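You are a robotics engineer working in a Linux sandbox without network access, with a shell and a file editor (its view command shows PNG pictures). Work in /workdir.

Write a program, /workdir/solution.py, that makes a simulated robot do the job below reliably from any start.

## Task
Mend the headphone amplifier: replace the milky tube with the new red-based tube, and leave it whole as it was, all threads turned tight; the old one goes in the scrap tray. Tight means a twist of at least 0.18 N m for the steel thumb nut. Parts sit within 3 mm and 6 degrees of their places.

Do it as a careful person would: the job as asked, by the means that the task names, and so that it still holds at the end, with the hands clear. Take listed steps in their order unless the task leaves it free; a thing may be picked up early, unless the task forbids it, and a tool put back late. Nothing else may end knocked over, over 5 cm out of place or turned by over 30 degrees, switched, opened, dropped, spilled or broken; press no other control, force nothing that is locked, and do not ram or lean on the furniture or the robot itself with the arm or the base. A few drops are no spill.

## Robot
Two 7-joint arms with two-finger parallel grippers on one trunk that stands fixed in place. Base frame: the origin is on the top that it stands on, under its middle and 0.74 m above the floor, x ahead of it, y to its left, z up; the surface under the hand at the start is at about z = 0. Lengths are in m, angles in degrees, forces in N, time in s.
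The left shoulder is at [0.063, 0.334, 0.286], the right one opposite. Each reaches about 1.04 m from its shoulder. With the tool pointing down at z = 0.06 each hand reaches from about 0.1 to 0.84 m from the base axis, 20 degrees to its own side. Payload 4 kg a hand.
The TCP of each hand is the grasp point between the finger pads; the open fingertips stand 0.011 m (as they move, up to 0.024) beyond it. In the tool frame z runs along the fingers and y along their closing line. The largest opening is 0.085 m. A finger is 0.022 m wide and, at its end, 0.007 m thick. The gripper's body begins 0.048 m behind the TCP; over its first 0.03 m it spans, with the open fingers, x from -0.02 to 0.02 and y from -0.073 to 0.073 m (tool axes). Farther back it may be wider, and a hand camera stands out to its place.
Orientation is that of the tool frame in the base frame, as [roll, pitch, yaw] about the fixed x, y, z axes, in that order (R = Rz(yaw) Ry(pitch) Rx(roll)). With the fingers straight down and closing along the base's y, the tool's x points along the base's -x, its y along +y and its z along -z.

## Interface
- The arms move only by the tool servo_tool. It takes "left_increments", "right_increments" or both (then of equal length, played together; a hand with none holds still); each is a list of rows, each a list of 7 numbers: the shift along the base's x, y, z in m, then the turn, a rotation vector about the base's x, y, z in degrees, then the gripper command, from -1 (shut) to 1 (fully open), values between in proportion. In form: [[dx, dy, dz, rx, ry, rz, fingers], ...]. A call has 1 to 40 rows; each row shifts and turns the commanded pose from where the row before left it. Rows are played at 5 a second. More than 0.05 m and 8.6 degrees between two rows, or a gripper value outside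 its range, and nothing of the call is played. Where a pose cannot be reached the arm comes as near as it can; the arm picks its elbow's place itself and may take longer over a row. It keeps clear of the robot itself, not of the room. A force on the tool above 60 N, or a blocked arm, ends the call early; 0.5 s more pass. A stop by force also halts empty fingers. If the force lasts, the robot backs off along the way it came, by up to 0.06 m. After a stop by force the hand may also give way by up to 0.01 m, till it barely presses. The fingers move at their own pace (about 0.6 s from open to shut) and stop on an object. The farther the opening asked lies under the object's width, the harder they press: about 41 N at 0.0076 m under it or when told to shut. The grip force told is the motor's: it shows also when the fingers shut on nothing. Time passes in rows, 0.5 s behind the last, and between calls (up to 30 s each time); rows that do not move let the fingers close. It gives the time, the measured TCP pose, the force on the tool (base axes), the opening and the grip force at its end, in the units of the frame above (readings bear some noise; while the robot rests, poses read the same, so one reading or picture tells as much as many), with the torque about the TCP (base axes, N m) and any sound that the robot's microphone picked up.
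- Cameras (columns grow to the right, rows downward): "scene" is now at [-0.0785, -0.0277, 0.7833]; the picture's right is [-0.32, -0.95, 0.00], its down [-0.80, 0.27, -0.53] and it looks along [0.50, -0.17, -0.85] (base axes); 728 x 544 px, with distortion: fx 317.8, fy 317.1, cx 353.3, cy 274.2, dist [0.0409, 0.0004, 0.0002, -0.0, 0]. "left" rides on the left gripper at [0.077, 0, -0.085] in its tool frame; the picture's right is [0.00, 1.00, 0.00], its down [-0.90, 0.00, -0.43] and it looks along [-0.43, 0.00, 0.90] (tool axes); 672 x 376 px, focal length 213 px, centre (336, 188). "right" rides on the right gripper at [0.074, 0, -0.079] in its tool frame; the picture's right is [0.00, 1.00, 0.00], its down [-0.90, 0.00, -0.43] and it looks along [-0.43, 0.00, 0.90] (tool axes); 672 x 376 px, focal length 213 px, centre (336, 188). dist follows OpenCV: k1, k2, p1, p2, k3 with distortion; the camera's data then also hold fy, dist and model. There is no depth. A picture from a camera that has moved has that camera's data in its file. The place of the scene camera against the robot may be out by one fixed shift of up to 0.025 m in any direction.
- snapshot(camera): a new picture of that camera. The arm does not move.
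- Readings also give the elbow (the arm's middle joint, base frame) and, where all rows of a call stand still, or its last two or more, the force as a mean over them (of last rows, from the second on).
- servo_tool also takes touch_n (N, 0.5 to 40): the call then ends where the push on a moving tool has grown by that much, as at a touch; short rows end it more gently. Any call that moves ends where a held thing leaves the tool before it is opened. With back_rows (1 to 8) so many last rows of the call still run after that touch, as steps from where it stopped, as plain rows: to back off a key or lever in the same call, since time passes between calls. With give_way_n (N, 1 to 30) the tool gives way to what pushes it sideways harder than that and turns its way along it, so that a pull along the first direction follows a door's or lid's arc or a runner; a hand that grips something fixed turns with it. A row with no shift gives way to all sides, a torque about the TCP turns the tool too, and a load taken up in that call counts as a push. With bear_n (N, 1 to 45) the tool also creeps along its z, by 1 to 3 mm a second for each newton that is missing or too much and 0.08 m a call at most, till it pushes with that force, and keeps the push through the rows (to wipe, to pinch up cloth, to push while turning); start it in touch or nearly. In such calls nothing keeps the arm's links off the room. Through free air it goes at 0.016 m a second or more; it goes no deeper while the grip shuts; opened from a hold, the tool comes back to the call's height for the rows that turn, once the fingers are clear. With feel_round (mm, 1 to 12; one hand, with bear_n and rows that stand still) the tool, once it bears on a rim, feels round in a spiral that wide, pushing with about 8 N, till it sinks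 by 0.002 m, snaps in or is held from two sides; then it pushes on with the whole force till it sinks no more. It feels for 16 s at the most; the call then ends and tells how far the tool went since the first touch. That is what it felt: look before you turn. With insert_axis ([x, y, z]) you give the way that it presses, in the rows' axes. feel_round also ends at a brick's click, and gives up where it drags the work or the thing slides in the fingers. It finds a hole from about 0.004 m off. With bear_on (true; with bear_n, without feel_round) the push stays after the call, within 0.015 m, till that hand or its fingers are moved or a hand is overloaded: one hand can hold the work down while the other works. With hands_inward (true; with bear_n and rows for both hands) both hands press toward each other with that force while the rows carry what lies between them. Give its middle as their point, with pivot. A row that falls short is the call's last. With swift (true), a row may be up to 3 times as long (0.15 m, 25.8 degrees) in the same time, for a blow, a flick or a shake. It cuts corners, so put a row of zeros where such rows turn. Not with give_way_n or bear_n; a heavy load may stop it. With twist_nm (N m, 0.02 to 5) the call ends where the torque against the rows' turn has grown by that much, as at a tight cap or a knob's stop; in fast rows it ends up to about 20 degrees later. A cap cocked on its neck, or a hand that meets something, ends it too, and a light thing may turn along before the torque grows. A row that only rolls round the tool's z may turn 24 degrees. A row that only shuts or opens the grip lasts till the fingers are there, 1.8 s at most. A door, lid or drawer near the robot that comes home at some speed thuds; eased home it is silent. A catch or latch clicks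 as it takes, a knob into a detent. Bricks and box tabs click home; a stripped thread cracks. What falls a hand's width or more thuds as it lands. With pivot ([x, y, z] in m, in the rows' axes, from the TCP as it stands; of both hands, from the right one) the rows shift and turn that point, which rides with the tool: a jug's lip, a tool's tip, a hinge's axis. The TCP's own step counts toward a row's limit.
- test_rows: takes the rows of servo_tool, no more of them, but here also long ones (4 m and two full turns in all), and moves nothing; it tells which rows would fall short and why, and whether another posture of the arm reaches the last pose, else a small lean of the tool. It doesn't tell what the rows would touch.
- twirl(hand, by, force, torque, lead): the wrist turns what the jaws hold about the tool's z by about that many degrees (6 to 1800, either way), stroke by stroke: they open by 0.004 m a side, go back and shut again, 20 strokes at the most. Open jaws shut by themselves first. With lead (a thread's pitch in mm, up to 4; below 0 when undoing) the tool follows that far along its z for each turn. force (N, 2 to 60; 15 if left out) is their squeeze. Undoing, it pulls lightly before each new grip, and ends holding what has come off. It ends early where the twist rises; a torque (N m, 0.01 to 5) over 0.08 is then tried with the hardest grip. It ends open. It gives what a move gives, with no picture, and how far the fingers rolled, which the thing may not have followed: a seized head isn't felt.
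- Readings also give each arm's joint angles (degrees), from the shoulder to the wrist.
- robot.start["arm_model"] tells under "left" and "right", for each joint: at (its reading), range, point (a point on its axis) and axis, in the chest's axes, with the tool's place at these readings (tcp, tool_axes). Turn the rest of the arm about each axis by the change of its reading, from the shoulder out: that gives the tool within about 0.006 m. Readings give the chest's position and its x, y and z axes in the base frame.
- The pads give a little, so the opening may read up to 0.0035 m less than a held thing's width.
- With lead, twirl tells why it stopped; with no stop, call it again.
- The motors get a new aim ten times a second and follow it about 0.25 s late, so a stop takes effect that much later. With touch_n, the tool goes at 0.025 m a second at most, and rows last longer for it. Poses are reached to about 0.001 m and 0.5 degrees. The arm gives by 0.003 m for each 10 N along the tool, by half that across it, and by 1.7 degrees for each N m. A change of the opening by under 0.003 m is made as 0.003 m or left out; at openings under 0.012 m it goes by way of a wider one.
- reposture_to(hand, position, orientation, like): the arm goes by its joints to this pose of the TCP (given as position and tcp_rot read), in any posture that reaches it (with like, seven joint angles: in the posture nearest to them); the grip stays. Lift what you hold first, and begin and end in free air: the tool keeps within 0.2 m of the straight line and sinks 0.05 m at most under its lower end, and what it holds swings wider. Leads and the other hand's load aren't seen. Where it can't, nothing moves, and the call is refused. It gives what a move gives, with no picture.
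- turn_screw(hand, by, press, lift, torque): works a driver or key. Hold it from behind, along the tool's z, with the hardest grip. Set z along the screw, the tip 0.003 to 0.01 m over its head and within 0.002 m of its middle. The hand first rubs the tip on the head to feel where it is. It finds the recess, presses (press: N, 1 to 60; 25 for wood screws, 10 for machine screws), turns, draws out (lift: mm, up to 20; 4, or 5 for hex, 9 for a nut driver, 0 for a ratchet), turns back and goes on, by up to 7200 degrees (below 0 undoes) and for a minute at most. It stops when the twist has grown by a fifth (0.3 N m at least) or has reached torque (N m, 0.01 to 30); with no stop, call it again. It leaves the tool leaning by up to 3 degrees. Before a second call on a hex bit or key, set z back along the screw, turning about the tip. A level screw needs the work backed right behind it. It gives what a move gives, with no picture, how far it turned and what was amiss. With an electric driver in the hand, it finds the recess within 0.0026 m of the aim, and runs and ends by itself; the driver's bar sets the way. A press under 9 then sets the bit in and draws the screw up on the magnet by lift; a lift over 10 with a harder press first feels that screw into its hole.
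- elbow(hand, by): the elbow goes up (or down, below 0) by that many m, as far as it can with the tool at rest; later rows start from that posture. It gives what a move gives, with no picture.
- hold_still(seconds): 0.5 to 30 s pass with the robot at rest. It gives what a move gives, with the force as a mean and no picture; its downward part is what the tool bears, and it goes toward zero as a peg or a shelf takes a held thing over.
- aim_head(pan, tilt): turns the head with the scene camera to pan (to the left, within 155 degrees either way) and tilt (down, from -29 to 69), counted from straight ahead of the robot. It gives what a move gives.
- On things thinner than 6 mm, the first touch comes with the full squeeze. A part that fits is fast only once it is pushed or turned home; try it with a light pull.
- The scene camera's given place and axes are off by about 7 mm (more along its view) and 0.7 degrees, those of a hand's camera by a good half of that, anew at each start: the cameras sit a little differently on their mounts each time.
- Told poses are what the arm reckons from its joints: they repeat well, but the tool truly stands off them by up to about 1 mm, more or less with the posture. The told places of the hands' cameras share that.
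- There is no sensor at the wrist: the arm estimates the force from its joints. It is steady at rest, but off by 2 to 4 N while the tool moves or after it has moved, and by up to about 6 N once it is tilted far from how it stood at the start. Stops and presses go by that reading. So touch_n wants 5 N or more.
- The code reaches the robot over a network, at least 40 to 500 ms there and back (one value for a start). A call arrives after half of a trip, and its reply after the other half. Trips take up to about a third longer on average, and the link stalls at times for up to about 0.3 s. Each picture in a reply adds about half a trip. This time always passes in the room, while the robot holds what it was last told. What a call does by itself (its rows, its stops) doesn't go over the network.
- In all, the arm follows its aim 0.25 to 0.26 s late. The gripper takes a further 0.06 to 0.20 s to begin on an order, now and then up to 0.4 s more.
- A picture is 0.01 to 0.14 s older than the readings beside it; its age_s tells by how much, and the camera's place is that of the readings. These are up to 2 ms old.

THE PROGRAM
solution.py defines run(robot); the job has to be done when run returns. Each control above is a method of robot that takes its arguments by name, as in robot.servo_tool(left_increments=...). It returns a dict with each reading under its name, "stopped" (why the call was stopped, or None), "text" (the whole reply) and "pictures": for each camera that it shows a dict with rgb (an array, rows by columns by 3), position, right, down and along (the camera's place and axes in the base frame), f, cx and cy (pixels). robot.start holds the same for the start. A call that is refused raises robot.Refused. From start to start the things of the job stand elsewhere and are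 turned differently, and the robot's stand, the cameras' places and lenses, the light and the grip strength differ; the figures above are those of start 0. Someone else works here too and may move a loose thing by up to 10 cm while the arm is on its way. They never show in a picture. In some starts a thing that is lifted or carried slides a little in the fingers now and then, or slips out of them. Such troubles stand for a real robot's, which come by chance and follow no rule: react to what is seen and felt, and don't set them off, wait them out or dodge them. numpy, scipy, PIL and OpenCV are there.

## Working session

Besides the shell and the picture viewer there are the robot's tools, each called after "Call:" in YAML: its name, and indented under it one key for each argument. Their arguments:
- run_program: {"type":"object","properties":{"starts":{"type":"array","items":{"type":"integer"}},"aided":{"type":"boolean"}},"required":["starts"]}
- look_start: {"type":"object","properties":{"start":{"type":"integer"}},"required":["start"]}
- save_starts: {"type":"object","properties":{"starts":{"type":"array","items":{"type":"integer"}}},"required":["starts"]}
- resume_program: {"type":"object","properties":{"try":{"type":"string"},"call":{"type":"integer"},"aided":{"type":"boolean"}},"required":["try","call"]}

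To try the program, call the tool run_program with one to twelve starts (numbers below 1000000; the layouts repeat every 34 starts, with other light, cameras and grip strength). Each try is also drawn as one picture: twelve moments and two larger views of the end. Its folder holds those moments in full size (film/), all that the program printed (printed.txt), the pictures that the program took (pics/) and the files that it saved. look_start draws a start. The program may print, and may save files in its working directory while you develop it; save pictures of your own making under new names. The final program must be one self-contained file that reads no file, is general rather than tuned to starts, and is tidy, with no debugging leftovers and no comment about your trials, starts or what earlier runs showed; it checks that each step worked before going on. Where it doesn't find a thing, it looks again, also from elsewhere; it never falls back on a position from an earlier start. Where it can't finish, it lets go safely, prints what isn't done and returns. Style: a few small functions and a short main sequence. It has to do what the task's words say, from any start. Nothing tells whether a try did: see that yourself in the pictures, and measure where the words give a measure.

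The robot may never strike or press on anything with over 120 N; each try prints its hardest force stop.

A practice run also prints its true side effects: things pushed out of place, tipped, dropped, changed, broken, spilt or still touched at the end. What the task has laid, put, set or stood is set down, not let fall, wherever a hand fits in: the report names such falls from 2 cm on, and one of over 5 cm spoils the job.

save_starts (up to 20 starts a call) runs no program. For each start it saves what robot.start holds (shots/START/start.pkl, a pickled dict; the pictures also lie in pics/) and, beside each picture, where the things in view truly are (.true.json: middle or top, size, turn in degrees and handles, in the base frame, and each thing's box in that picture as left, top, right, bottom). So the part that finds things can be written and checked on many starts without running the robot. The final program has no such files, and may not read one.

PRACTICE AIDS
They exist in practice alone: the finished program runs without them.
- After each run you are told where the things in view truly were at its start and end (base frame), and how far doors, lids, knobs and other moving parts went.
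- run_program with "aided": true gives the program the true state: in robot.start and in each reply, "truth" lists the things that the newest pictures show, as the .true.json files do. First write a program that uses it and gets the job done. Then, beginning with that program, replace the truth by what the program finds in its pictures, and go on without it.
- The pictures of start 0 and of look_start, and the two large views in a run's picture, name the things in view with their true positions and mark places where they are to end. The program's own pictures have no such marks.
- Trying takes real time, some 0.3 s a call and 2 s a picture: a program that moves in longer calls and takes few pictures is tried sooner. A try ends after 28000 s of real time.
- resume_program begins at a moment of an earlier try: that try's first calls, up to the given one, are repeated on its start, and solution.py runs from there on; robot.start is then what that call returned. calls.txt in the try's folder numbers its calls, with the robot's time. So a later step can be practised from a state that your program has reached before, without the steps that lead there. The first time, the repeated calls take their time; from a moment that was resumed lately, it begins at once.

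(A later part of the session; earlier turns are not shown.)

View /workdir/view/s1.png

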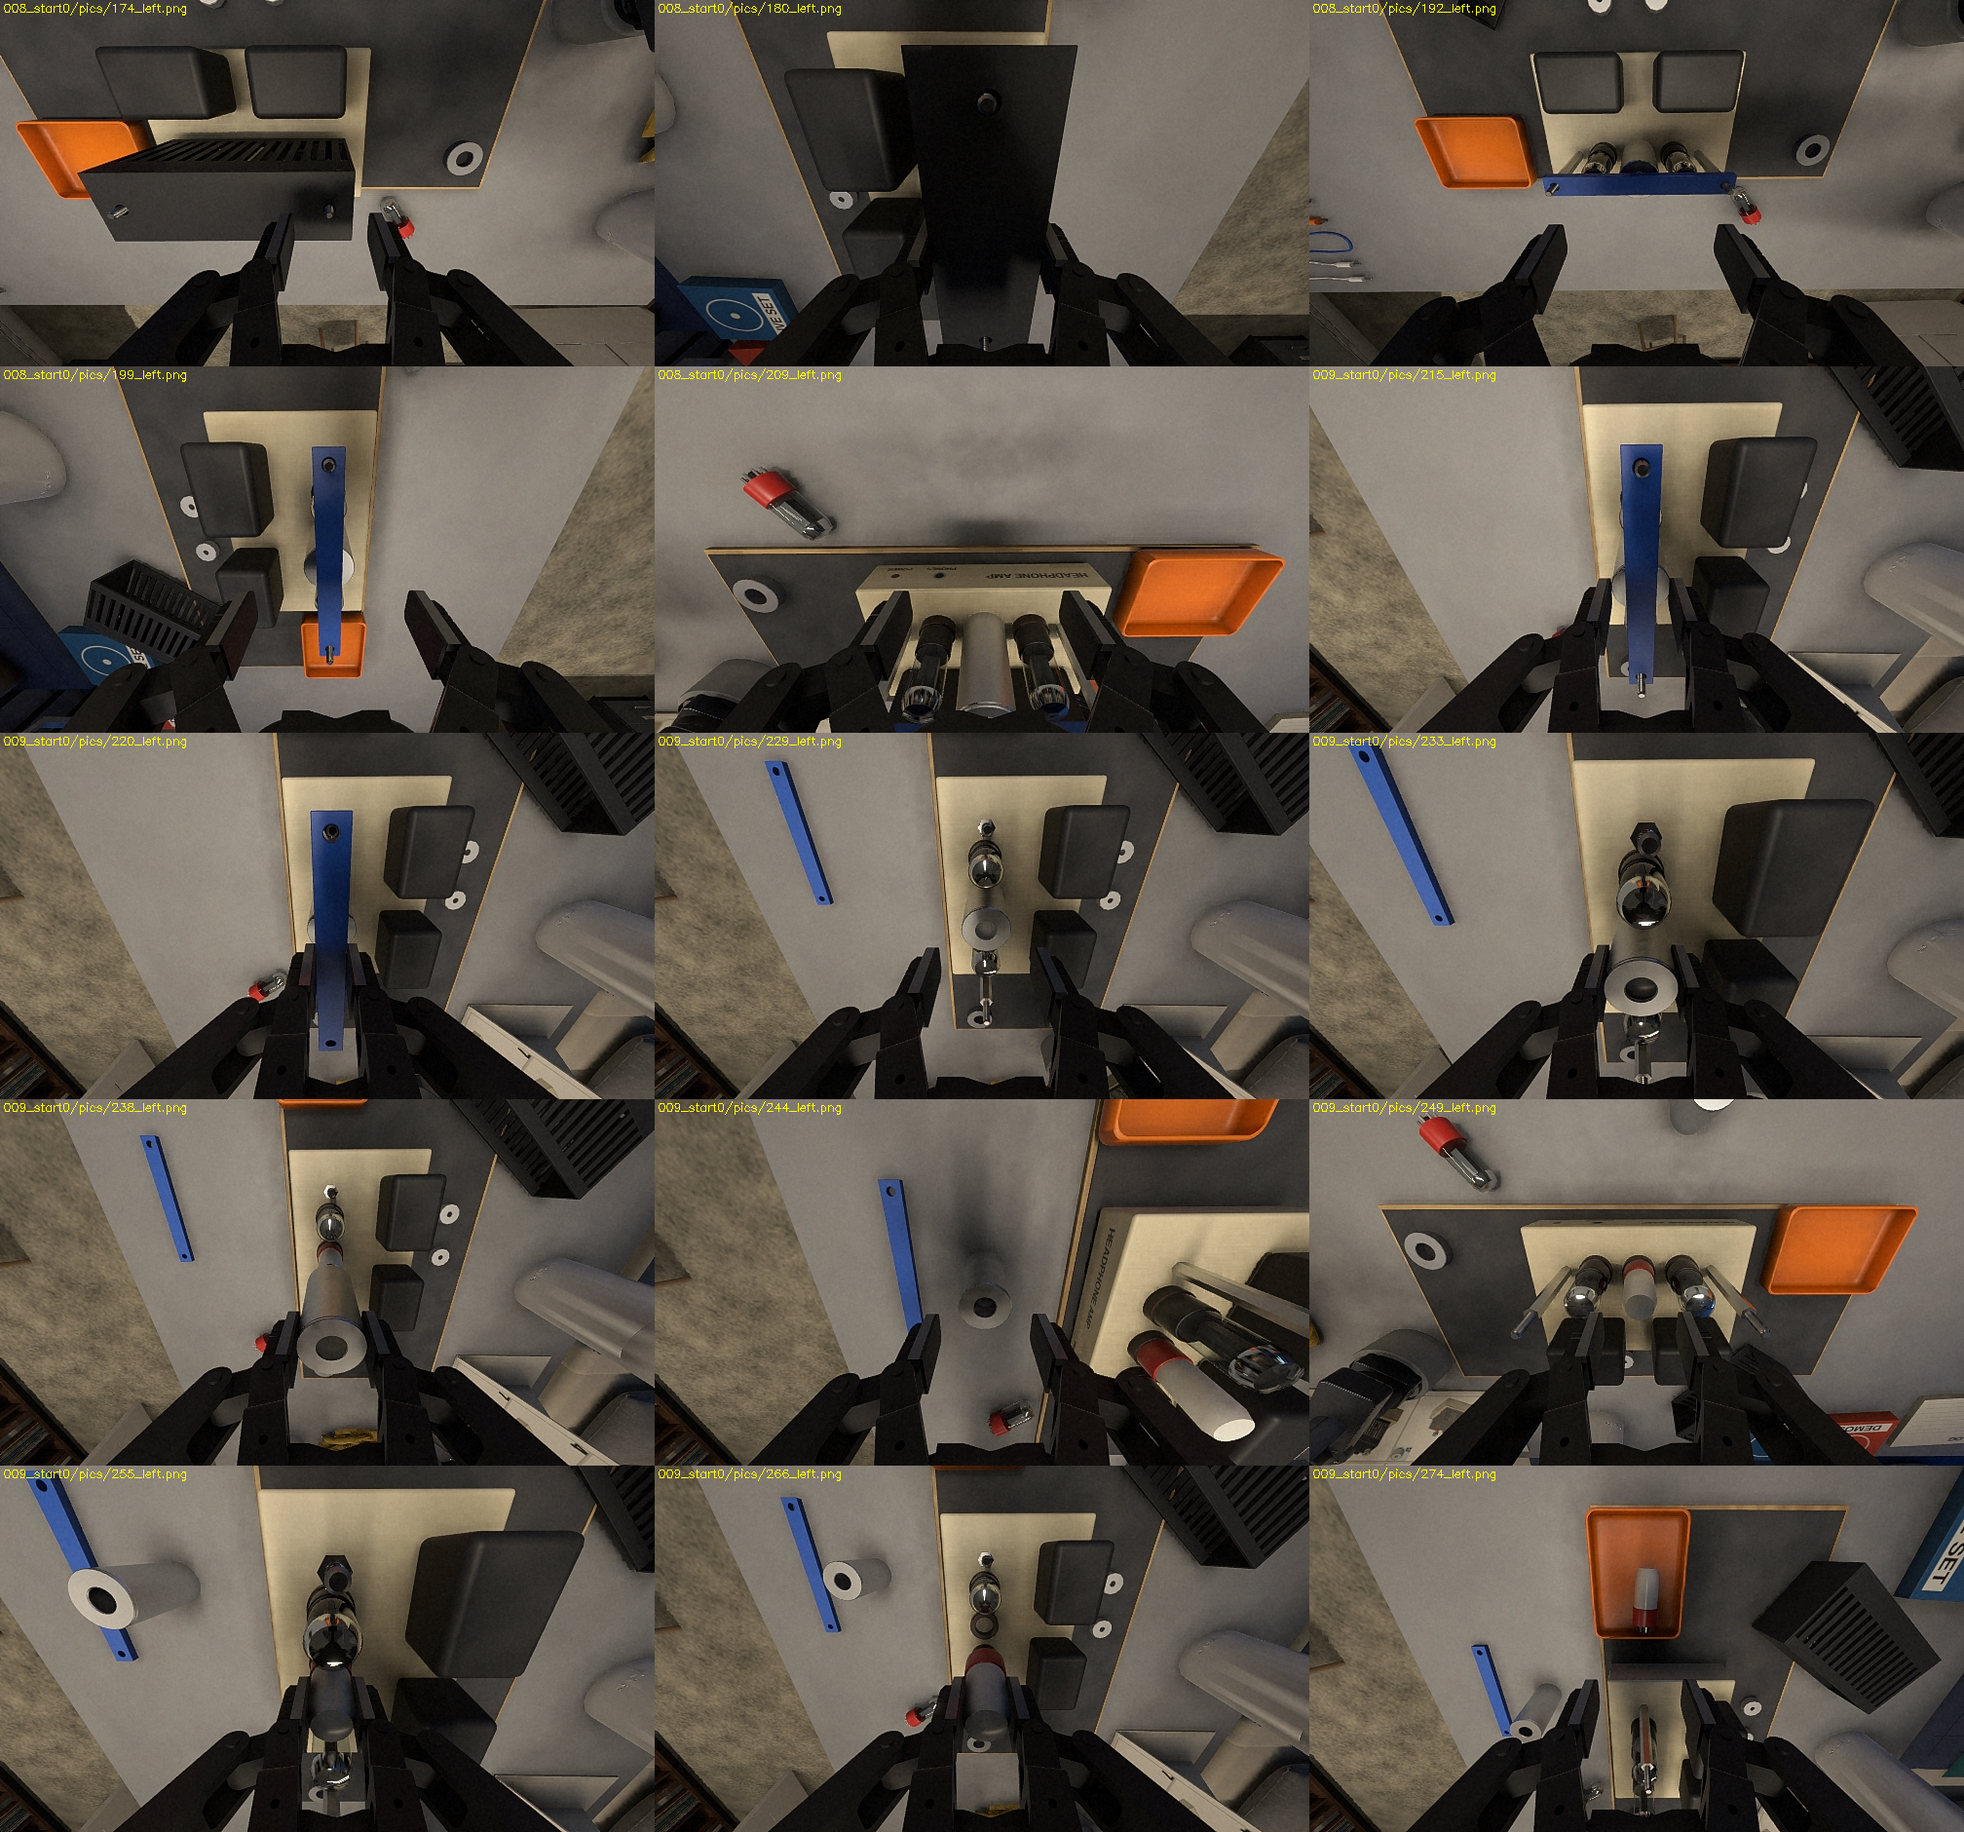

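View /workdir/view/s2.png

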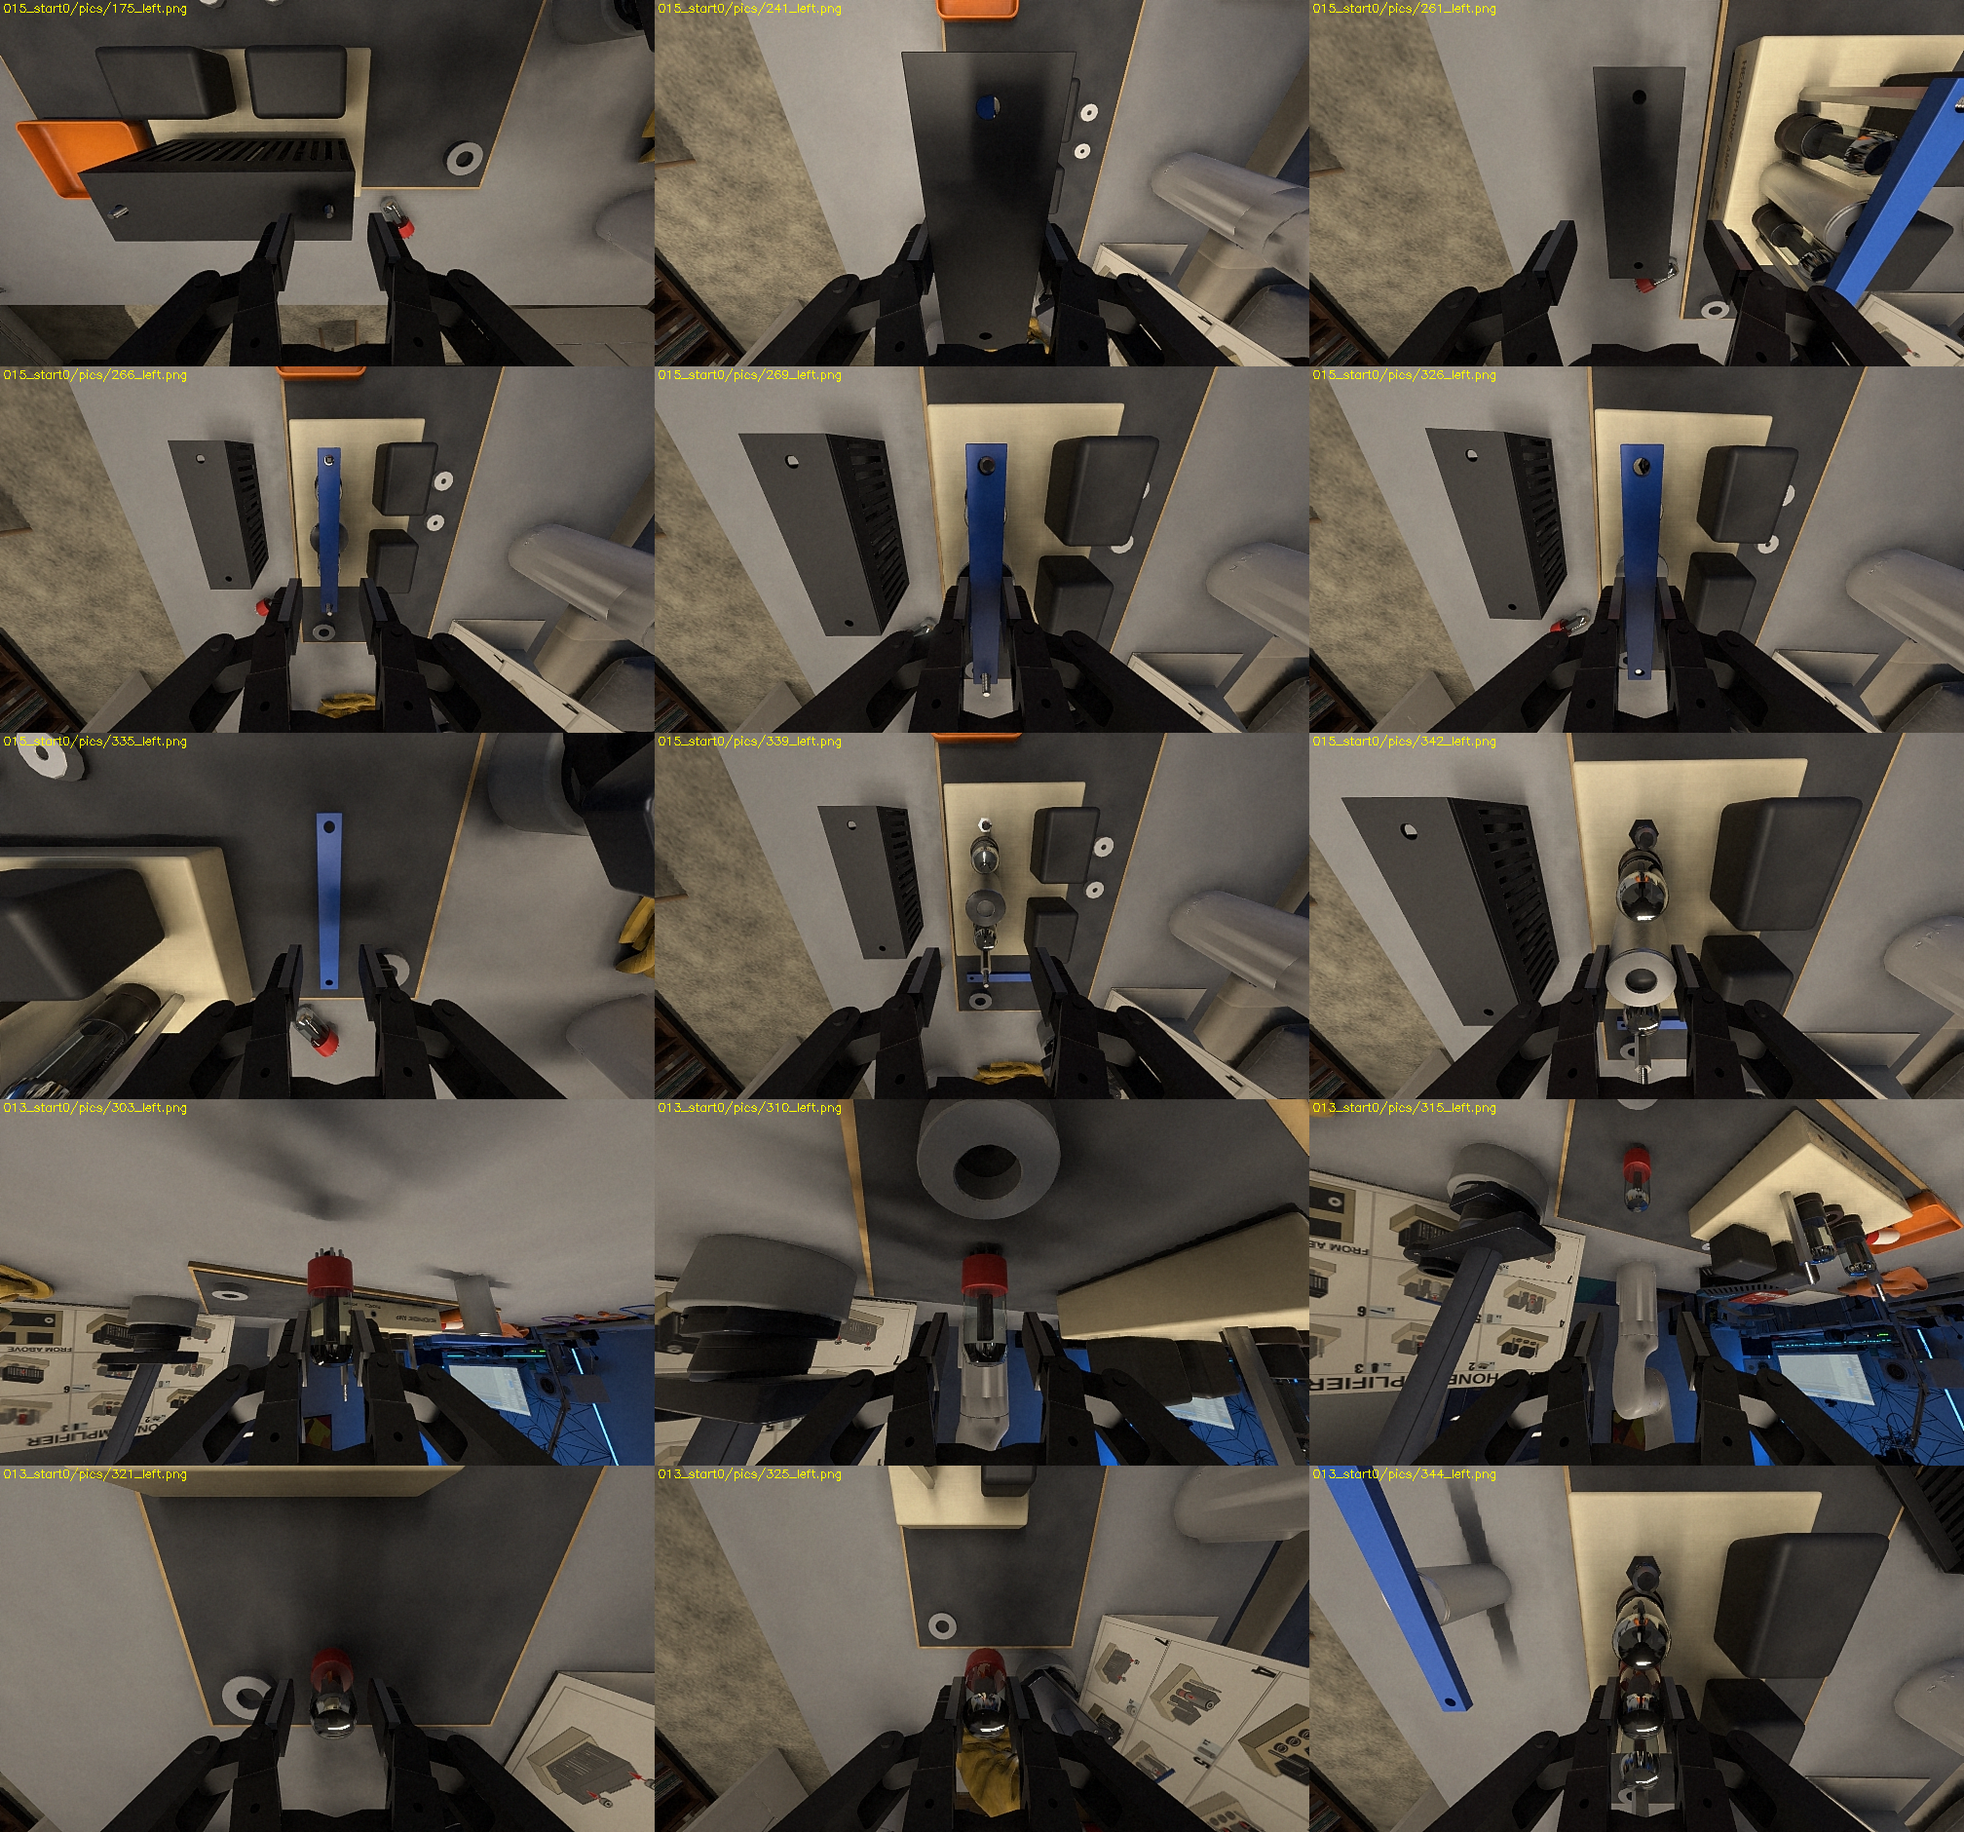

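```bash
cd /workdir; grep -c twirl runs/*/calls.txt | grep -v ':0'; grep twirl runs/*/calls.txt | cut -c1-220 | head -20; for r in 005 006 007; do echo == $r; cut -c1-260 runs/${r}_start0/printed.txt | head -30; done; cat tools/base.py | head -120
```

```text
runs/005_start0/calls.txt:5
runs/005_start0/calls.txt:8 69.7 s twirl
runs/005_start0/calls.txt:10 140.4 s twirl
runs/005_start0/calls.txt:12 211.5 s twirl
runs/005_start0/calls.txt:14 291.7 s twirl
runs/005_start0/calls.txt:28 304.9 s twirl
== 005
 t 2.0 p [0.3148, -0.0783, 0.25] [180.0, 0.1, -135.0] F [-0.1, 1.7, -0.2] T [-0.31, -0.15, 0.09] w 0.0852 0.0 q7 79.5 []
still t 3.4 p [0.315, -0.0785, 0.2501] [-180.0, -0.1, -135.2] F [-0.3, 1.7, -0.4] T [-0.29, -0.18, 0.04] w 0.0852 0.2 q7 79.8 []
still t 4.6 p [0.315, -0.0785, 0.2502] [-180.0, -0.1, -135.2] F [-0.2, 1.8, -0.4] T [-0.3, -0.16, 0.04] w 0.0852 0.1 q7 79.8 []
 t 6.0 p [0.3151, -0.0784, 0.2201] [180.0, -0.1, -134.7] F [-1.1, 2.3, 1.1] T [-0.55, -0.24, -0.09] w 0.0452 0.1 q7 79.4 []
 t 7.5 p [0.3145, -0.0776, 0.177] [179.8, 0.3, -135.3] F [0.7, 0.8, -0.4] T [-0.19, 0.1, 0.02] w 0.0452 0.0 q7 79.4 []
 fix t 8.8 p [0.3154, -0.0781, 0.1786] [-180.0, -0.1, -134.7] F [-0.4, 1.6, 0.4] T [-0.37, -0.07, 0.01] w 0.0452 0.0 q7 79.4 []
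    {'name': 'steel thumb nut', 'centre': [0.416, -0.18, 0.158], 'size': [0.026, 0.026, 0.015], 'yaw': 135.0, 'tilt': 0, 'foot_top_z': [0.151, 0.166]}
    {'name': 'steel thumb nut', 'centre': [0.315, -0.078, 0.158], 'size': [0.026, 0.026, 0.015], 'yaw': 135.0, 'tilt': 0, 'foot_top_z': [0.151, 0.166]}
twirl t 69.7 p [0.3144, -0.0782, 0.1815] [179.7, 0.1, 44.9] F [0.2, 1.6, 0.9] T [-0.43, -0.01, 0.03] w 0.0388 0.1 q7 -89.7 ['fingers rolled: -720.0', 'strokes: 5']
    {'name': 'steel thumb nut', 'centre': [0.416, -0.18, 0.158], 'size': [0.026, 0.026, 0.015], 'yaw': 135.0, 'tilt': 0, 'foot_top_z': [0.151, 0.166]}
    {'name': 'steel thumb nut', 'centre': [0.315, -0.078, 0.16], 'size': [0.026, 0.026, 0.015], 'yaw': 134.0, 'tilt': 0, 'foot_top_z': [0.153, 0.168]}
twirl t 140.4 p [0.3139, -0.078, 0.1842] [178.9, 0.3, 45.4] F [0.0, 1.3, -0.5] T [-0.18, 0.01, -0.16] w 0.0388 0.1 q7 -90.6 ['fingers rolled: -720.0', 'strokes: 6']
    {'name': 'steel thumb nut', 'centre': [0.416, -0.18, 0.158], 'size': [0.026, 0.026, 0.015], 'yaw': 135.0, 'tilt': 0, 'foot_top_z': [0.151, 0.166]}
    {'name': 'steel thumb nut', 'centre': [0.315, -0.078, 0.162], 'size': [0.026, 0.026, 0.015], 'yaw': 135.0, 'tilt': 0, 'foot_top_z': [0.155, 0.17]}
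twirl t 211.5 p [0.3138, -0.0781, 0.1872] [178.5, 0.1, 45.5] F [-1.6, 1.1, -1.1] T [-0.36, -0.23, 0.02] w 0.0388 0.1 q7 -91.2 ['fingers rolled: -720.0', 'strokes: 6']
    {'name': 'steel thumb nut', 'centre': [0.416, -0.18, 0.158], 'size': [0.026, 0.026, 0.015], 'yaw': 135.0, 'tilt': 0, 'foot_top_z': [0.151, 0.166]}
    {'name': 'steel thumb nut', 'centre': [0.315, -0.078, 0.164], 'size': [0.026, 0.026, 0.015], 'yaw': 132.0, 'tilt': 0, 'foot_top_z': [0.157, 0.172]}
twirl t 291.7 p [0.314, -0.0782, 0.1898] [180.0, 1.4, 154.2] F [-0.1, 0.5, -0.8] T [-0.18, -0.12, -0.01] w 0.0388 0.1 q7 -175.7 ['fingers rolled: -650.0', 'strokes: 6']
    {'name': 'steel thumb nut', 'centre': [0.416, -0.18, 0.158], 'size': [0.026, 0.026, 0.015], 'yaw': 135.0, 'tilt': 0, 'foot_top_z': [0.151, 0.166]}
    {'name': 'steel thumb nut', 'centre': [0.314, -0.078, 0.164], 'size': [0.026, 0.026, 0.015], 'yaw': -115.0, 'tilt': 0, 'foot_top_z': [0.157, 0.172]}
 t 293.3 p [0.3137, -0.0782, 0.2202] [180.0, 1.4, 154.2] F [-0.9, 1.5, 0.1] T [-0.34, -0.24, -0.09] w 0.0 32.5 q7 -175.3 []
    {'name': 'steel thumb nut', 'centre': [0.416, -0.18, 0.158], 'size': [0.026, 0.026, 0.015], 'yaw': 135.0, 'tilt': 0, 'foot_top_z': [0.151, 0.166]}
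    {'name': 'steel thumb nut', 'centre': [0.314, -0.078, 0.164], 'size': [0.026, 0.026, 0.015], 'yaw': -115.0, 'tilt': 0, 'foot_top_z': [0.157, 0.172]}
 t 295.1 p [0.2839, -0.0873, 0.2173] [-179.8, 1.0, 170.2] F [-0.3, 2.2, 0.4] T [-0.39, -0.02, 0.02] w 0.0 32.7 q7 -175.1 ["left hand out of reach, approached as far as the arm can: row 3 (row 3: the arm would meet the robot's body; short by 0.014 m and 7.0 deg
 t 296.0 p [0.2837, -0.0873, 0.2176] [-179.8, 0.9, 170.2] F [-0.2, 2.4, 0.3] T [-0.41, 0.01, 0.0] w 0.0 32.8 q7 -175.1 ["left hand out of reach, approached as far as the arm can: row 1 (row 1: the arm would meet the robot's body; short by 0.028 m and 8.0 degre
 t 296.9 p [0.2837, -0.0873, 0.2175] [-179.8, 0.9, 170.2] F [-0.3, 2.4, 0.4] T [-0.4, 0.0, 0.01] w 0.0 32.9 q7 -175.1 ["left hand out of reach, approached as far as the arm can: row 1 (row 1: the arm would meet the robot's body; short by 0.031 m and 8.0 degree
grip t 298.2 p [0.2837, -0.0873, 0.2175] [-179.8, 0.9, 170.7] F [-0.4, 1.6, 0.1] T [-0.28, -0.02, -0.01] w 0.0456 0.0 q7 -175.6 []
    {'name': 'steel thumb nut', 'centre': [0.416, -0.18, 0.158], 'size': [0.026, 0.026, 0.015], 'yaw': 135.0, 'tilt': 0, 'foot_top_z': [0.151, 0.166]}
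    {'name': 'steel thumb nut', 'centre': [0.314, -0.078, 0.164], 'size': [0.026, 0.026, 0.015], 'yaw': -115.0, 'tilt': 0, 'foot_top_z': [0.157, 0.172]}
 t 299.4 p [0.2836, -0.0873, 0.2175] [-179.8, 0.9, 170.7] F [-0.4, 1.4, 0.2] T [-0.27, -0.01, -0.01] w 0.0456 0.1 q7 -175.6 ['left hand out of reach, approached as far as the arm can: row 1 (row 1: joint 7 at its end (1 is at the shoulder); short by 0.015 m an
== 006
2.0 d [-228.4117  -73.9883  -83.1   ] err [-0.0883 -0.0117  0.6   ] [-0.1 -0.1  0.2] [-0.1, 1.3, -0.3] [-0.23, -0.12, 0.08] [61.4, 25.9, 5.4, 83.6, -2.5, 70.6, 79.1] []
3.1 d [  0.   0. -40.] err [-0.0883 -0.7117 -0.2   ] [-0.1  0.2 -0. ] [0.0, 1.1, -1.0] [-0.19, 0.07, 0.05] [60.8, 28.2, 4.6, 87.8, -2.6, 64.2, 79.4] []
4.2 d [50.  0. 40.] err [ 0.9117 -0.5117  0.3   ] [-0.1  0.3 -0. ] [0.1, 1.2, -0.4] [-0.36, 0.06, -0.03] [56.9, 29.8, 6.7, 77.2, -3.8, 73.3, 85.0] []
5.3 d [-50.   0.   0.] err [ 0.1117 -0.6117 -0.3   ] [-0.1 -0.   0. ] [-0.8, 1.1, -0.4] [-0.2, -0.13, -0.12] [61.4, 26.0, 5.5, 83.5, -2.6, 70.5, 79.4] []
6.4 d [  0.   0. -40.] err [ 0.2117  0.0883 -0.6   ] [-0.1  0.2 -0. ] [0.4, 1.7, 0.3] [-0.36, -0.01, 0.08] [60.8, 28.2, 4.8, 87.9, -2.7, 64.1, 79.5] []
7.5 d [50.  0. 40.] err [ 0.3117 -0.0117 -0.3   ] [-0.1  0.3 -0. ] [-0.8, 0.9, -0.6] [-0.2, -0.17, -0.19] [55.8, 29.7, 4.8, 77.4, -2.8, 73.1, 84.2] []
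8.6 d [-50.   0.   0.] err [ 0.1117  0.1883 -0.3   ] [-0.1 -0.   0. ] [0.1, 0.6, -0.6] [-0.1, 0.01, 0.06] [61.6, 25.9, 5.9, 83.7, -2.8, 70.5, 79.6] []
9.7 d [  0.   0. -40.] err [ 0.4117 -0.6117  0.1   ] [-0.1  0.2 -0. ] [-0.8, 0.8, 0.5] [-0.11, -0.11, 0.01] [61.1, 28.2, 5.1, 87.7, -2.9, 64.3, 79.7] []
10.8 d [50.  0. 40.] err [ 0.3117 -0.5117  0.1   ] [-0.1  0.3 -0. ] [-1.0, 1.6, 0.5] [-0.26, -0.14, -0.13] [56.0, 29.7, 5.2, 77.2, -3.0, 73.2, 84.3] []
11.9 d [-50.   0.   0.] err [ 0.3117 -0.1117 -0.3   ] [-0.1 -0.   0. ] [-0.4, 1.2, 0.8] [-0.13, -0.05, -0.06] [60.4, 25.9, 4.0, 83.6, -2.0, 70.4, 78.9] []
slow
13.6 d [  0.   0. -40.] err [ 0.0117 -0.4117  0.2   ] [-0.1  0.2 -0. ] [-0.8, 1.5, 1.2] [-0.26, -0.14, 0.05] [61.3, 28.1, 5.5, 87.8, -3.1, 64.3, 79.8] []
15.3 d [ 0.  0. 40.] err [ 0.4117 -0.2117  0.3   ] [-0.1  0.1  0. ] [0.5, 0.6, 0.0] [-0.23, 0.03, -0.13] [61.0, 25.9, 5.1, 83.5, -2.5, 70.6, 79.4] []
17.0 d [  0.   0. -40.] err [ 0.1117 -0.3117 -0.6   ] [-0.1  0.2 -0. ] [0.2, 0.2, 0.6] [-0.05, 0.08, 0.15] [60.6, 28.2, 4.4, 87.9, -2.5, 64.1, 79.4] []
18.7 d [ 0.  0. 40.] err [ 0.2117 -0.5117  0.4   ] [-0.1  0.1  0. ] [0.2, 0.5, -0.1] [-0.28, 0.01, -0.08] [60.4, 25.9, 4.0, 83.4, -2.1, 70.6, 78.9] []
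tiny
19.6 d [0.3 0.  0. ] err [-0.0883 -0.5117 -0.2   ] [-0.1  0.1  0. ] [0.1, 0.6, 0.0] [-0.3, 0.01, -0.09] [60.4, 26.0, 4.0, 83.4, -2.1, 70.6, 79.0] []
20.5 d [0.3 0.  0. ] err [ 0.5117 -0.9117 -0.2   ] [-0.1  0.1  0. ] [-0.8, 0.7, 0.3] [-0.36, -0.13, -0.07] [60.3, 26.1, 4.0, 83.2, -2.1, 70.7, 79.0] []
21.4 d [0.3 0.  0. ] err [ 0.2117 -0.9117 -0.3   ] [-0.1  0.1  0. ] [-0.8, 0.7, 0.3] [-0.35, -0.11, -0.06] [60.3, 26.1, 4.0, 83.3, -2.1, 70.7, 79.0] []
22.2 d [0.3 0.  0. ] err [-0.0883 -1.0117 -0.2   ] [-0.1  0.1  0. ] [-0.7, 0.7, 0.3] [-0.35, -0.12, -0.07] [60.3, 26.1, 4.0, 83.3, -2.1, 70.7, 79.0] []
23.1 d [0.3 0.  0. ] err [-0.3883 -1.0117 -0.2   ] [-0.1  0.1  0. ] [-0.8, 0.7, 0.3] [-0.35, -0.1, -0.07] [60.3, 26.1, 4.0, 83.3, -2.1, 70.7, 79.0] []
24.0 d [0.3 0.  0. ] err [ 0.6117 -0.2117 -0.4   ] [-0.1  0.1  0. ] [-0.1, 2.6, 0.2] [-0.64, -0.08, -0.05] [60.1, 26.1, 4.0, 83.2, -2.1, 70.7, 79.2] []
24.9 d [-0.3  0.   0. ] err [ 0.8117 -0.2117 -0.5   ] [-0.1  0.1  0. ] [-0.2, 2.5, 0.3] [-0.64, -0.08, -0.05] [60.1, 26.1, 4.0, 83.2, -2.1, 70.7, 79.2] []
25.8 d [-0.3  0.   0. ] err [ 0.4117 -0.1117 -0.2   ] [-0.1  0.1  0. ] [-0.3, 1.6, 0.2] [-0.53, -0.07, -0.02] [60.2, 26.0, 4.0, 83.4, -2.1, 70.6, 79.1] []
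26.7 d [-0.3  0.   0. ] err [ 0.0117 -0.9117 -0.2   ] [-0.1  0.1  0. ] [-0.2, 1.6, 0.0] [-0.5, -0.05, -0.01] [60.3, 26.1, 4.0, 83.2, -2.1, 70.7, 79.0] []
27.6 d [-0.3  0.   0. ] err [ 0.3117 -0.9117 -0.4   ] [-0.1  0.1  0. ] [-0.2, 1.6, 0.0] [-0.5, -0.05, -0.01] [60.3, 26.1, 4.0, 83.3, -2.1, 70.7, 79.0] []
28.5 d [-0.3  0.   0. ] err [ 0.6117 -0.9117 -0.3   ] [-0.1  0.1  0. ] [-0.2, 1.6, 0.0] [-0.49, -0.06, -0.01] [60.3, 26.1, 4.0, 83.3, -2.1, 70.7, 79.0] []
29.4 d [-0.3  0.   0. ] err [ 0.1117 -0.7117 -0.2   ] [-0.1  0.1  0. ] [-0.9, 2.1, 0.3] [-0.54, -0.14, 0.0] [60.3, 26.0, 4.0, 83.4, -2.0, 70.6, 78.9] []
roll
32.6 d [0. 0. 0.] err [ 0.8117 -0.8117  0.5   ] [-0.1 -0.2  0.4] [0.4, 1.4, 1.4] [-0.21, 0.04, -0.06] [100.2, 47.8, 85.7, 85.0, -47.7, 89.9, -52.2] []
== 007
 t 2.0 p [0.3135, -0.0786, 0.2195] [179.9, 0.1, -179.9] e [-1.1 -0.5 -0.5] F [0.3, 1.4, -0.3] T [-0.25, -0.07, 0.12] w 0.0404 0.0 q7 119.9 
 t 3.1 p [0.3143, -0.0788, 0.176] [179.9, -0.1, 180.0] e [-0.3 -0.7 -1. ] F [-0.1, 1.0, -0.9] T [-0.17, 0.06, 0.07] w 0.0404 0.2 q7 119.7 
    {'name': 'steel thumb nut', 'centre': [0.416, -0.18, 0.158], 'size': [0.026, 0.026, 0.015], 'yaw': 135.0, 'tilt': 0, 'foot_top_z': [0.151, 0.166]}
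    {'name': 'steel thumb nut', 'centre': [0.315, -0.078, 0.158], 'size': [0.026, 0.026, 0.015], 'yaw': 135.0, 'tilt': 0, 'foot_top_z': [0.151, 0.166]}
grip t 4.7 p [0.3142, -0.0787, 0.1767] [-180.0, 0.0, -179.9] e [-0.4 -0.6 -0.3] F [-0.3, 1.4, -0.7] T [-0.24, 0.03, 0.04] w 0.0252 31.3 q7 119.7 
turn t 8.8 p [0.3146, -0.0784, 0.1771] [179.9, 0.0, 0.0] e [ 0.  -0.3 -0.4] F [0.6, 0.6, -0.9] T [-0.18, 0.03, 0.05] w 0.0252 31.9 q7 -16.9 
grip t 10.6 p [0.3146, -0.0785, 0.1779] [179.9, 0.0, 0.0] e [ 0.  -0.4  0.4] F [-0.1, 1.1, -0.2] T [-0.29, 0.02, 0.01] w 0.0404 0.0 q7 -16.9 
turn t 13.7 p [0.3149, -0.0785, 0.1776] [-179.9, -0.1, 179.7] e [ 0.3 -0.4  0.1] F [-1.6, 0.8, 0.6] T [-0.18, -0.24, -0.03] w 0.0404 0.2 q7 87.1 
grip t 15.0 p [0.3144, -0.0788, 0.1774] [-179.9, -0.1, 179.7] e [-0.2 -0.7 -0.1] F [-1.9, 1.0, 0.5] T [-0.18, -0.33, -0.05] w 0.0252 31.5 q7 87.0 
turn t 17.9 p [0.314, -0.0785, 0.1778] [179.8, 0.1, 0.4] e [-0.6 -0.4 -0.2] F [2.7, 3.6, -3.3] T [-0.19, 0.2, -0.1] w 0.0252 32.3 q7 -17.0 
grip t 19.8 p [0.3139, -0.0786, 0.1779] [179.8, 0.1, 0.6] e [-0.7 -0.5 -0.1] F [-1.0, 0.7, -0.4] T [-0.14, -0.09, -0.04] w 0.0404 0.0 q7 -17.3 
turn t 23.5 p [0.3134, -0.0792, 0.1778] [180.0, 0.1, 179.9] e [-1.2 -1.1 -0.2] F [0.0, 1.0, -0.2] T [-0.15, 0.05, -0.06] w 0.0404 0.1 q7 86.6 
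grip t 25.7 p [0.3135, -0.0789, 0.1779] [180.0, 0.1, 179.9] e [-1.1 -0.8 -0.1] F [-2.4, -0.1, 0.2] T [-0.13, 0.05, -0.04] w 0.0252 19.6 q7 86.7 
turn t 28.6 p [0.3143, -0.0786, 0.1784] [179.6, 0.1, 0.2] e [-0.3 -0.5 -0.1] F [0.1, 2.2, -3.2] T [-0.24, -0.16, -0.02] w 0.0252 19.0 q7 -16.6 
grip t 29.7 p [0.3141, -0.0787, 0.1795] [179.7, 0.0, 0.1] e [-0.5 -0.6  1. ] F [-0.3, 1.0, -0.2] T [-0.16, -0.11, -0.08] w 0.0404 0.1 q7 -16.8 
turn t 32.7 p [0.3149, -0.0783, 0.179] [-179.9, -0.2, 179.8] e [ 0.3 -0.2  0.5] F [0.0, 0.8, 1.2] T [-0.06, -0.05, -0.05] w 0.0404 0.0 q7 87.2 
grip t 34.2 p [0.3146, -0.079, 0.1787] [-179.9, -0.2, 179.9] e [ 0.  -0.9  0.2] F [0.0, 1.2, 1.2] T [-0.16, -0.02, -0.06] w 0.0252 19.2 q7 87.1 
turn t 37.1 p [0.3131, -0.0787, 0.1789] [179.8, 0.2, 0.4] e [-1.5 -0.6 -0.1] F [-1.0, 5.2, -4.1] T [-0.18, -0.04, -0.03] w 0.0252 19.4 q7 -17.1 
grip t 39.1 p [0.313, -0.079, 0.1791] [179.8, 0.2, 0.7] e [-1.6 -0.9  0.1] F [-0.2, 1.2, -0.9] T [-0.29, -0.06, 0.1] w 0.0404 0.1 q7 -17.5 
turn t 42.1 p [0.3148, -0.0786, 0.1802] [-179.9, 0.2, 179.7] e [ 0.2 -0.5  1.2] F [-1.4, 1.4, -0.8] T [-0.32, -0.21, 0.0] w 0.0404 0.0 q7 87.1 
grip t 43.4 p [0.3144, -0.0788, 0.1801] [-179.9, 0.2, 179.7] e [-0.2 -0.7  1.1] F [-1.4, 1.0, -0.3] T [-0.26, -0.19, 0.05] w 0.0252 18.9 q7 87.0 
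turn t 46.3 p [0.3127, -0.0786, 0.1801] [179.8, 0.0, 0.2] e [-1.9 -0.5  0.6] F [-3.4, 4.8, -3.3] T [-0.16, -0.08, -0.18] w 0.0252 19.9 q7 -17.1 
grip t 48.3 p [0.3127, -0.0787, 0.1802] [179.7, -0.1, 0.5] e [-1.9 -0.6  0.7] F [-1.4, 1.3, -0.2] T [-0.18, -0.23, -0.08] w 0.0404 0.1 q7 -17.4 
turn t 51.4 p [0.3151, -0.0781, 0.1807] [-179.9, 0.2, 179.8] e [ 0.5 -0.   1.2] F [-0.4, 1.1, -0.1] T [-0.25, -0.05, 0.08] w 0.0404 0.1 q7 87.0 
grip t 52.9 p [0.3145, -0.0791, 0.1807] [-179.8, 0.2, 179.8] e [-0.1 -1.   1.2] F [-1.0, 1.3, -0.5] T [-0.25, -0.13, 0.05] w 0.0252 19.3 q7 87.0 
turn t 55.7 p [0.3124, -0.0789, 0.1806] [179.8, 0.1, 0.1] e [-2.2 -0.8  0.6] F [-4.1, 7.2, -3.8] T [-0.37, -0.01, -0.13] w 0.0252 19.4 q7 -17.0 
grip t 57.7 p [0.3124, -0.0791, 0.1807] [179.7, -0.1, 0.4] e [-2.2 -1.   0.7] F [-0.3, 1.4, 0.1] T [-0.29, -0.04, -0.06] w 0.0404 0.0 q7 -17.4 
turn t 60.7 p [0.3147, -0.0791, 0.1815] [-179.8, 0.1, -180.0] e [ 0.1 -1.   1.5] F [-0.5, 1.6, 0.4] T [-0.22, -0.16, 0.13] w 0.0404 0.1 q7 87.0 
grip t 62.0 p [0.3144, -0.0791, 0.1815] [-179.9, 0.1, -179.9] e [-0.2 -1.   1.5] F [-0.5, 1.2, 0.5] T [-0.13, -0.16, 0.13] w 0.0252 19.4 q7 86.9 
turn t 64.9 p [0.3129, -0.079, 0.1815] [179.7, 0.1, 0.1] e [-1.7 -0.9  1. ] F [-3.2, 2.3, -4.9] T [-0.26, -0.18, 0.02] w 0.0252 19.4 q7 -17.0 
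import numpy as np, cv2
from scipy.spatial.transform import Rotation as Rot
np.set_printoptions(precision=4,suppress=True,linewidth=200)
def rot_of(r,h): return Rot.from_euler('xyz',r[h+'_tcp_rot'],degrees=True).as_matrix()
def Rz(a): return Rot.from_euler('z',a,degrees=True).as_matrix()
def down(yaw): return Rz(yaw)@np.diag([-1.,1,-1])
def gv(w): return float(np.clip(w/0.085*2-1,-1,1))
STD=('time_s','left_','right_','chest','head pan','left joints','right joints','truth')
class Arm:
    def __init__(s,robot,h,g=1.0):
        s.robot=robot; s.h=h; s.r=robot.start; s.g=g; s.sync(); s.L=None
    def sync(s): s.cp=s.p; s.cR=s.R
    @property
    def p(s): return np.array(s.r[s.h+'_position'],float)
    @property
    def R(s): return rot_of(s.r,s.h)
    @property
    def F(s): return np.array(s.r[s.h+'_ft_force'],float)
    @property
    def w(s): return s.r[s.h+'_grip_width']
    def show(s,tag=''):
        r=s.r;h=s.h
        print(tag,'t',r['time_s'],'p',r[h+'_position'],r[h+'_tcp_rot'],'e',np.round((s.p-s.cp)*1000,1),'F',r[h+'_ft_force'],'T',r[h+'_ft_torque'],'w',r[h+'_grip_width'],r[h+'_finger_force'],'q7',r[h+'_joint angles'][6],[l for l in r['text'].split('\n') if not l.startswith(STD)] or '')
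    def rows(s,p,R,step=0.04,ang=8,g=None):
        d=np.array(p)-s.cp; rv=np.degrees(Rot.from_matrix(R@s.cR.T).as_rotvec())
        n=max(1,int(np.ceil(max(np.linalg.norm(d)/step,np.linalg.norm(rv)/ang))))
        return [[*(d/n),*(rv/n),s.g if g is None else g] for _ in range(n)]
    def servo(s,rows,tag='',**k):
        rows=np.array(rows,float); c=np.cumsum(rows[:,:6],0); c=np.c_[c[:,:3].round(4),c[:,3:].round(1)]; rows[:,:6]=np.diff(c,axis=0,prepend=0); rows=rows.round(4).tolist()
        for i in range(0,len(rows),40):
            s.r=s.robot.servo_tool(**{s.h+'_increments':rows[i:i+40]},**k)
            for r in rows[i:i+40]:
                s.cp=s.cp+r[:3]; s.cR=Rot.from_rotvec(np.radians(r[3:6])).as_matrix()@s.cR
            s.show(tag)
            if s.r['stopped'] or 'out of reach' in s.r['text'] or 'bear_n' in k or 'give_way_n' in k: s.sync(); break
        return s.r
    def go(s,p,R=None,step=0.04,tag='',ang=8,**k):
        R=s.cR if R is None else R
        return s.servo(s.rows(p,R,step,ang),tag,**k)
    def by(s,d,step=0.04,tag='',**k): return s.go(s.cp+d,None,step,tag,**k)
    def turn(s,ang,dz=0,per=23,tag='turn',**k):
        n=int(np.ceil(abs(ang)/per))
        return s.servo([[0,0,dz/n,0,0,ang/n,s.g]]*n,tag,**k)
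    def grip(s,w,n=1,tag='grip'):
        s.g=gv(w); return s.servo([[0]*6+[s.g]]*n,tag)
    def call(s,name,**k):
        s.r=getattr(s.robot,name)(hand=s.h,**k); s.sync(); s.show(name); return s.r
    def snap(s,names=(),cam=None):
        r=s.robot.snapshot(camera=cam or s.h)
        for t in r.get('truth',[]):
            if any(n in t['name'] for n in names): print('   ',{k:v for k,v in t.items() if k not in ('box',)})
        return r
    def truth(s,name):
        return [t for t in s.r.get('truth',[]) if name in t['name']]
    def cam_to(s,pos,look,hint):
        a=np.array(look,float)-pos; a/=np.linalg.norm(a)
        d=np.array(hint,float); d-=a*(d@a); d/=np.linalg.norm(d)
        C=np.stack([np.cross(d,a),d,a],1)
        Ct=np.array([[0,1,0],[-0.903,0,-0.43],[-0.43,0,0.903]]).T
        R=Rot.from_matrix(C@Ct.T).as_matrix()
        return np.array(pos)-R@np.array([0.075,0,-0.082]),R
O=np.array([0.3655,-0.129,0]); Y=135
L=lambda x,y,z: O+Rz(Y)@np.array([x,y,z])
def frame(z,x):
    z=np.array(z,float);z/=np.linalg.norm(z);x=np.array(x,float);x-=z*(x@z);x/=np.linalg.norm(x)
    return np.stack([x,np.cross(z,x),z],1)
def ik(h,p,R):
    s=1 if h=='left' else -1
    d=np.array(p)-0.3095*R[:,2]-[0.06,0.33*s,0.286]; n=np.linalg.norm(d); a,b=0.4208,0.3144
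    if not .243<n<.734: return None
    az=np.arctan2(d[1],d[0]); q2=np.arccos(d[2]/n)-np.arccos((a*a+n*n-b*b)/(2*a*n)); q4=np.arccos((n*n-a*a-b*b)/(2*a*b))
    w=Rot.from_matrix(Rot.from_euler('ZY',[az,q2+q4]).as_matrix().T@R@np.diag([-1,-1,1])).as_euler('ZYZ')
    return np.degrees([-s*az,q2,0,q4,s*w[0],w[1],s*w[2]])
Z=np.array([0,0,1.])
```

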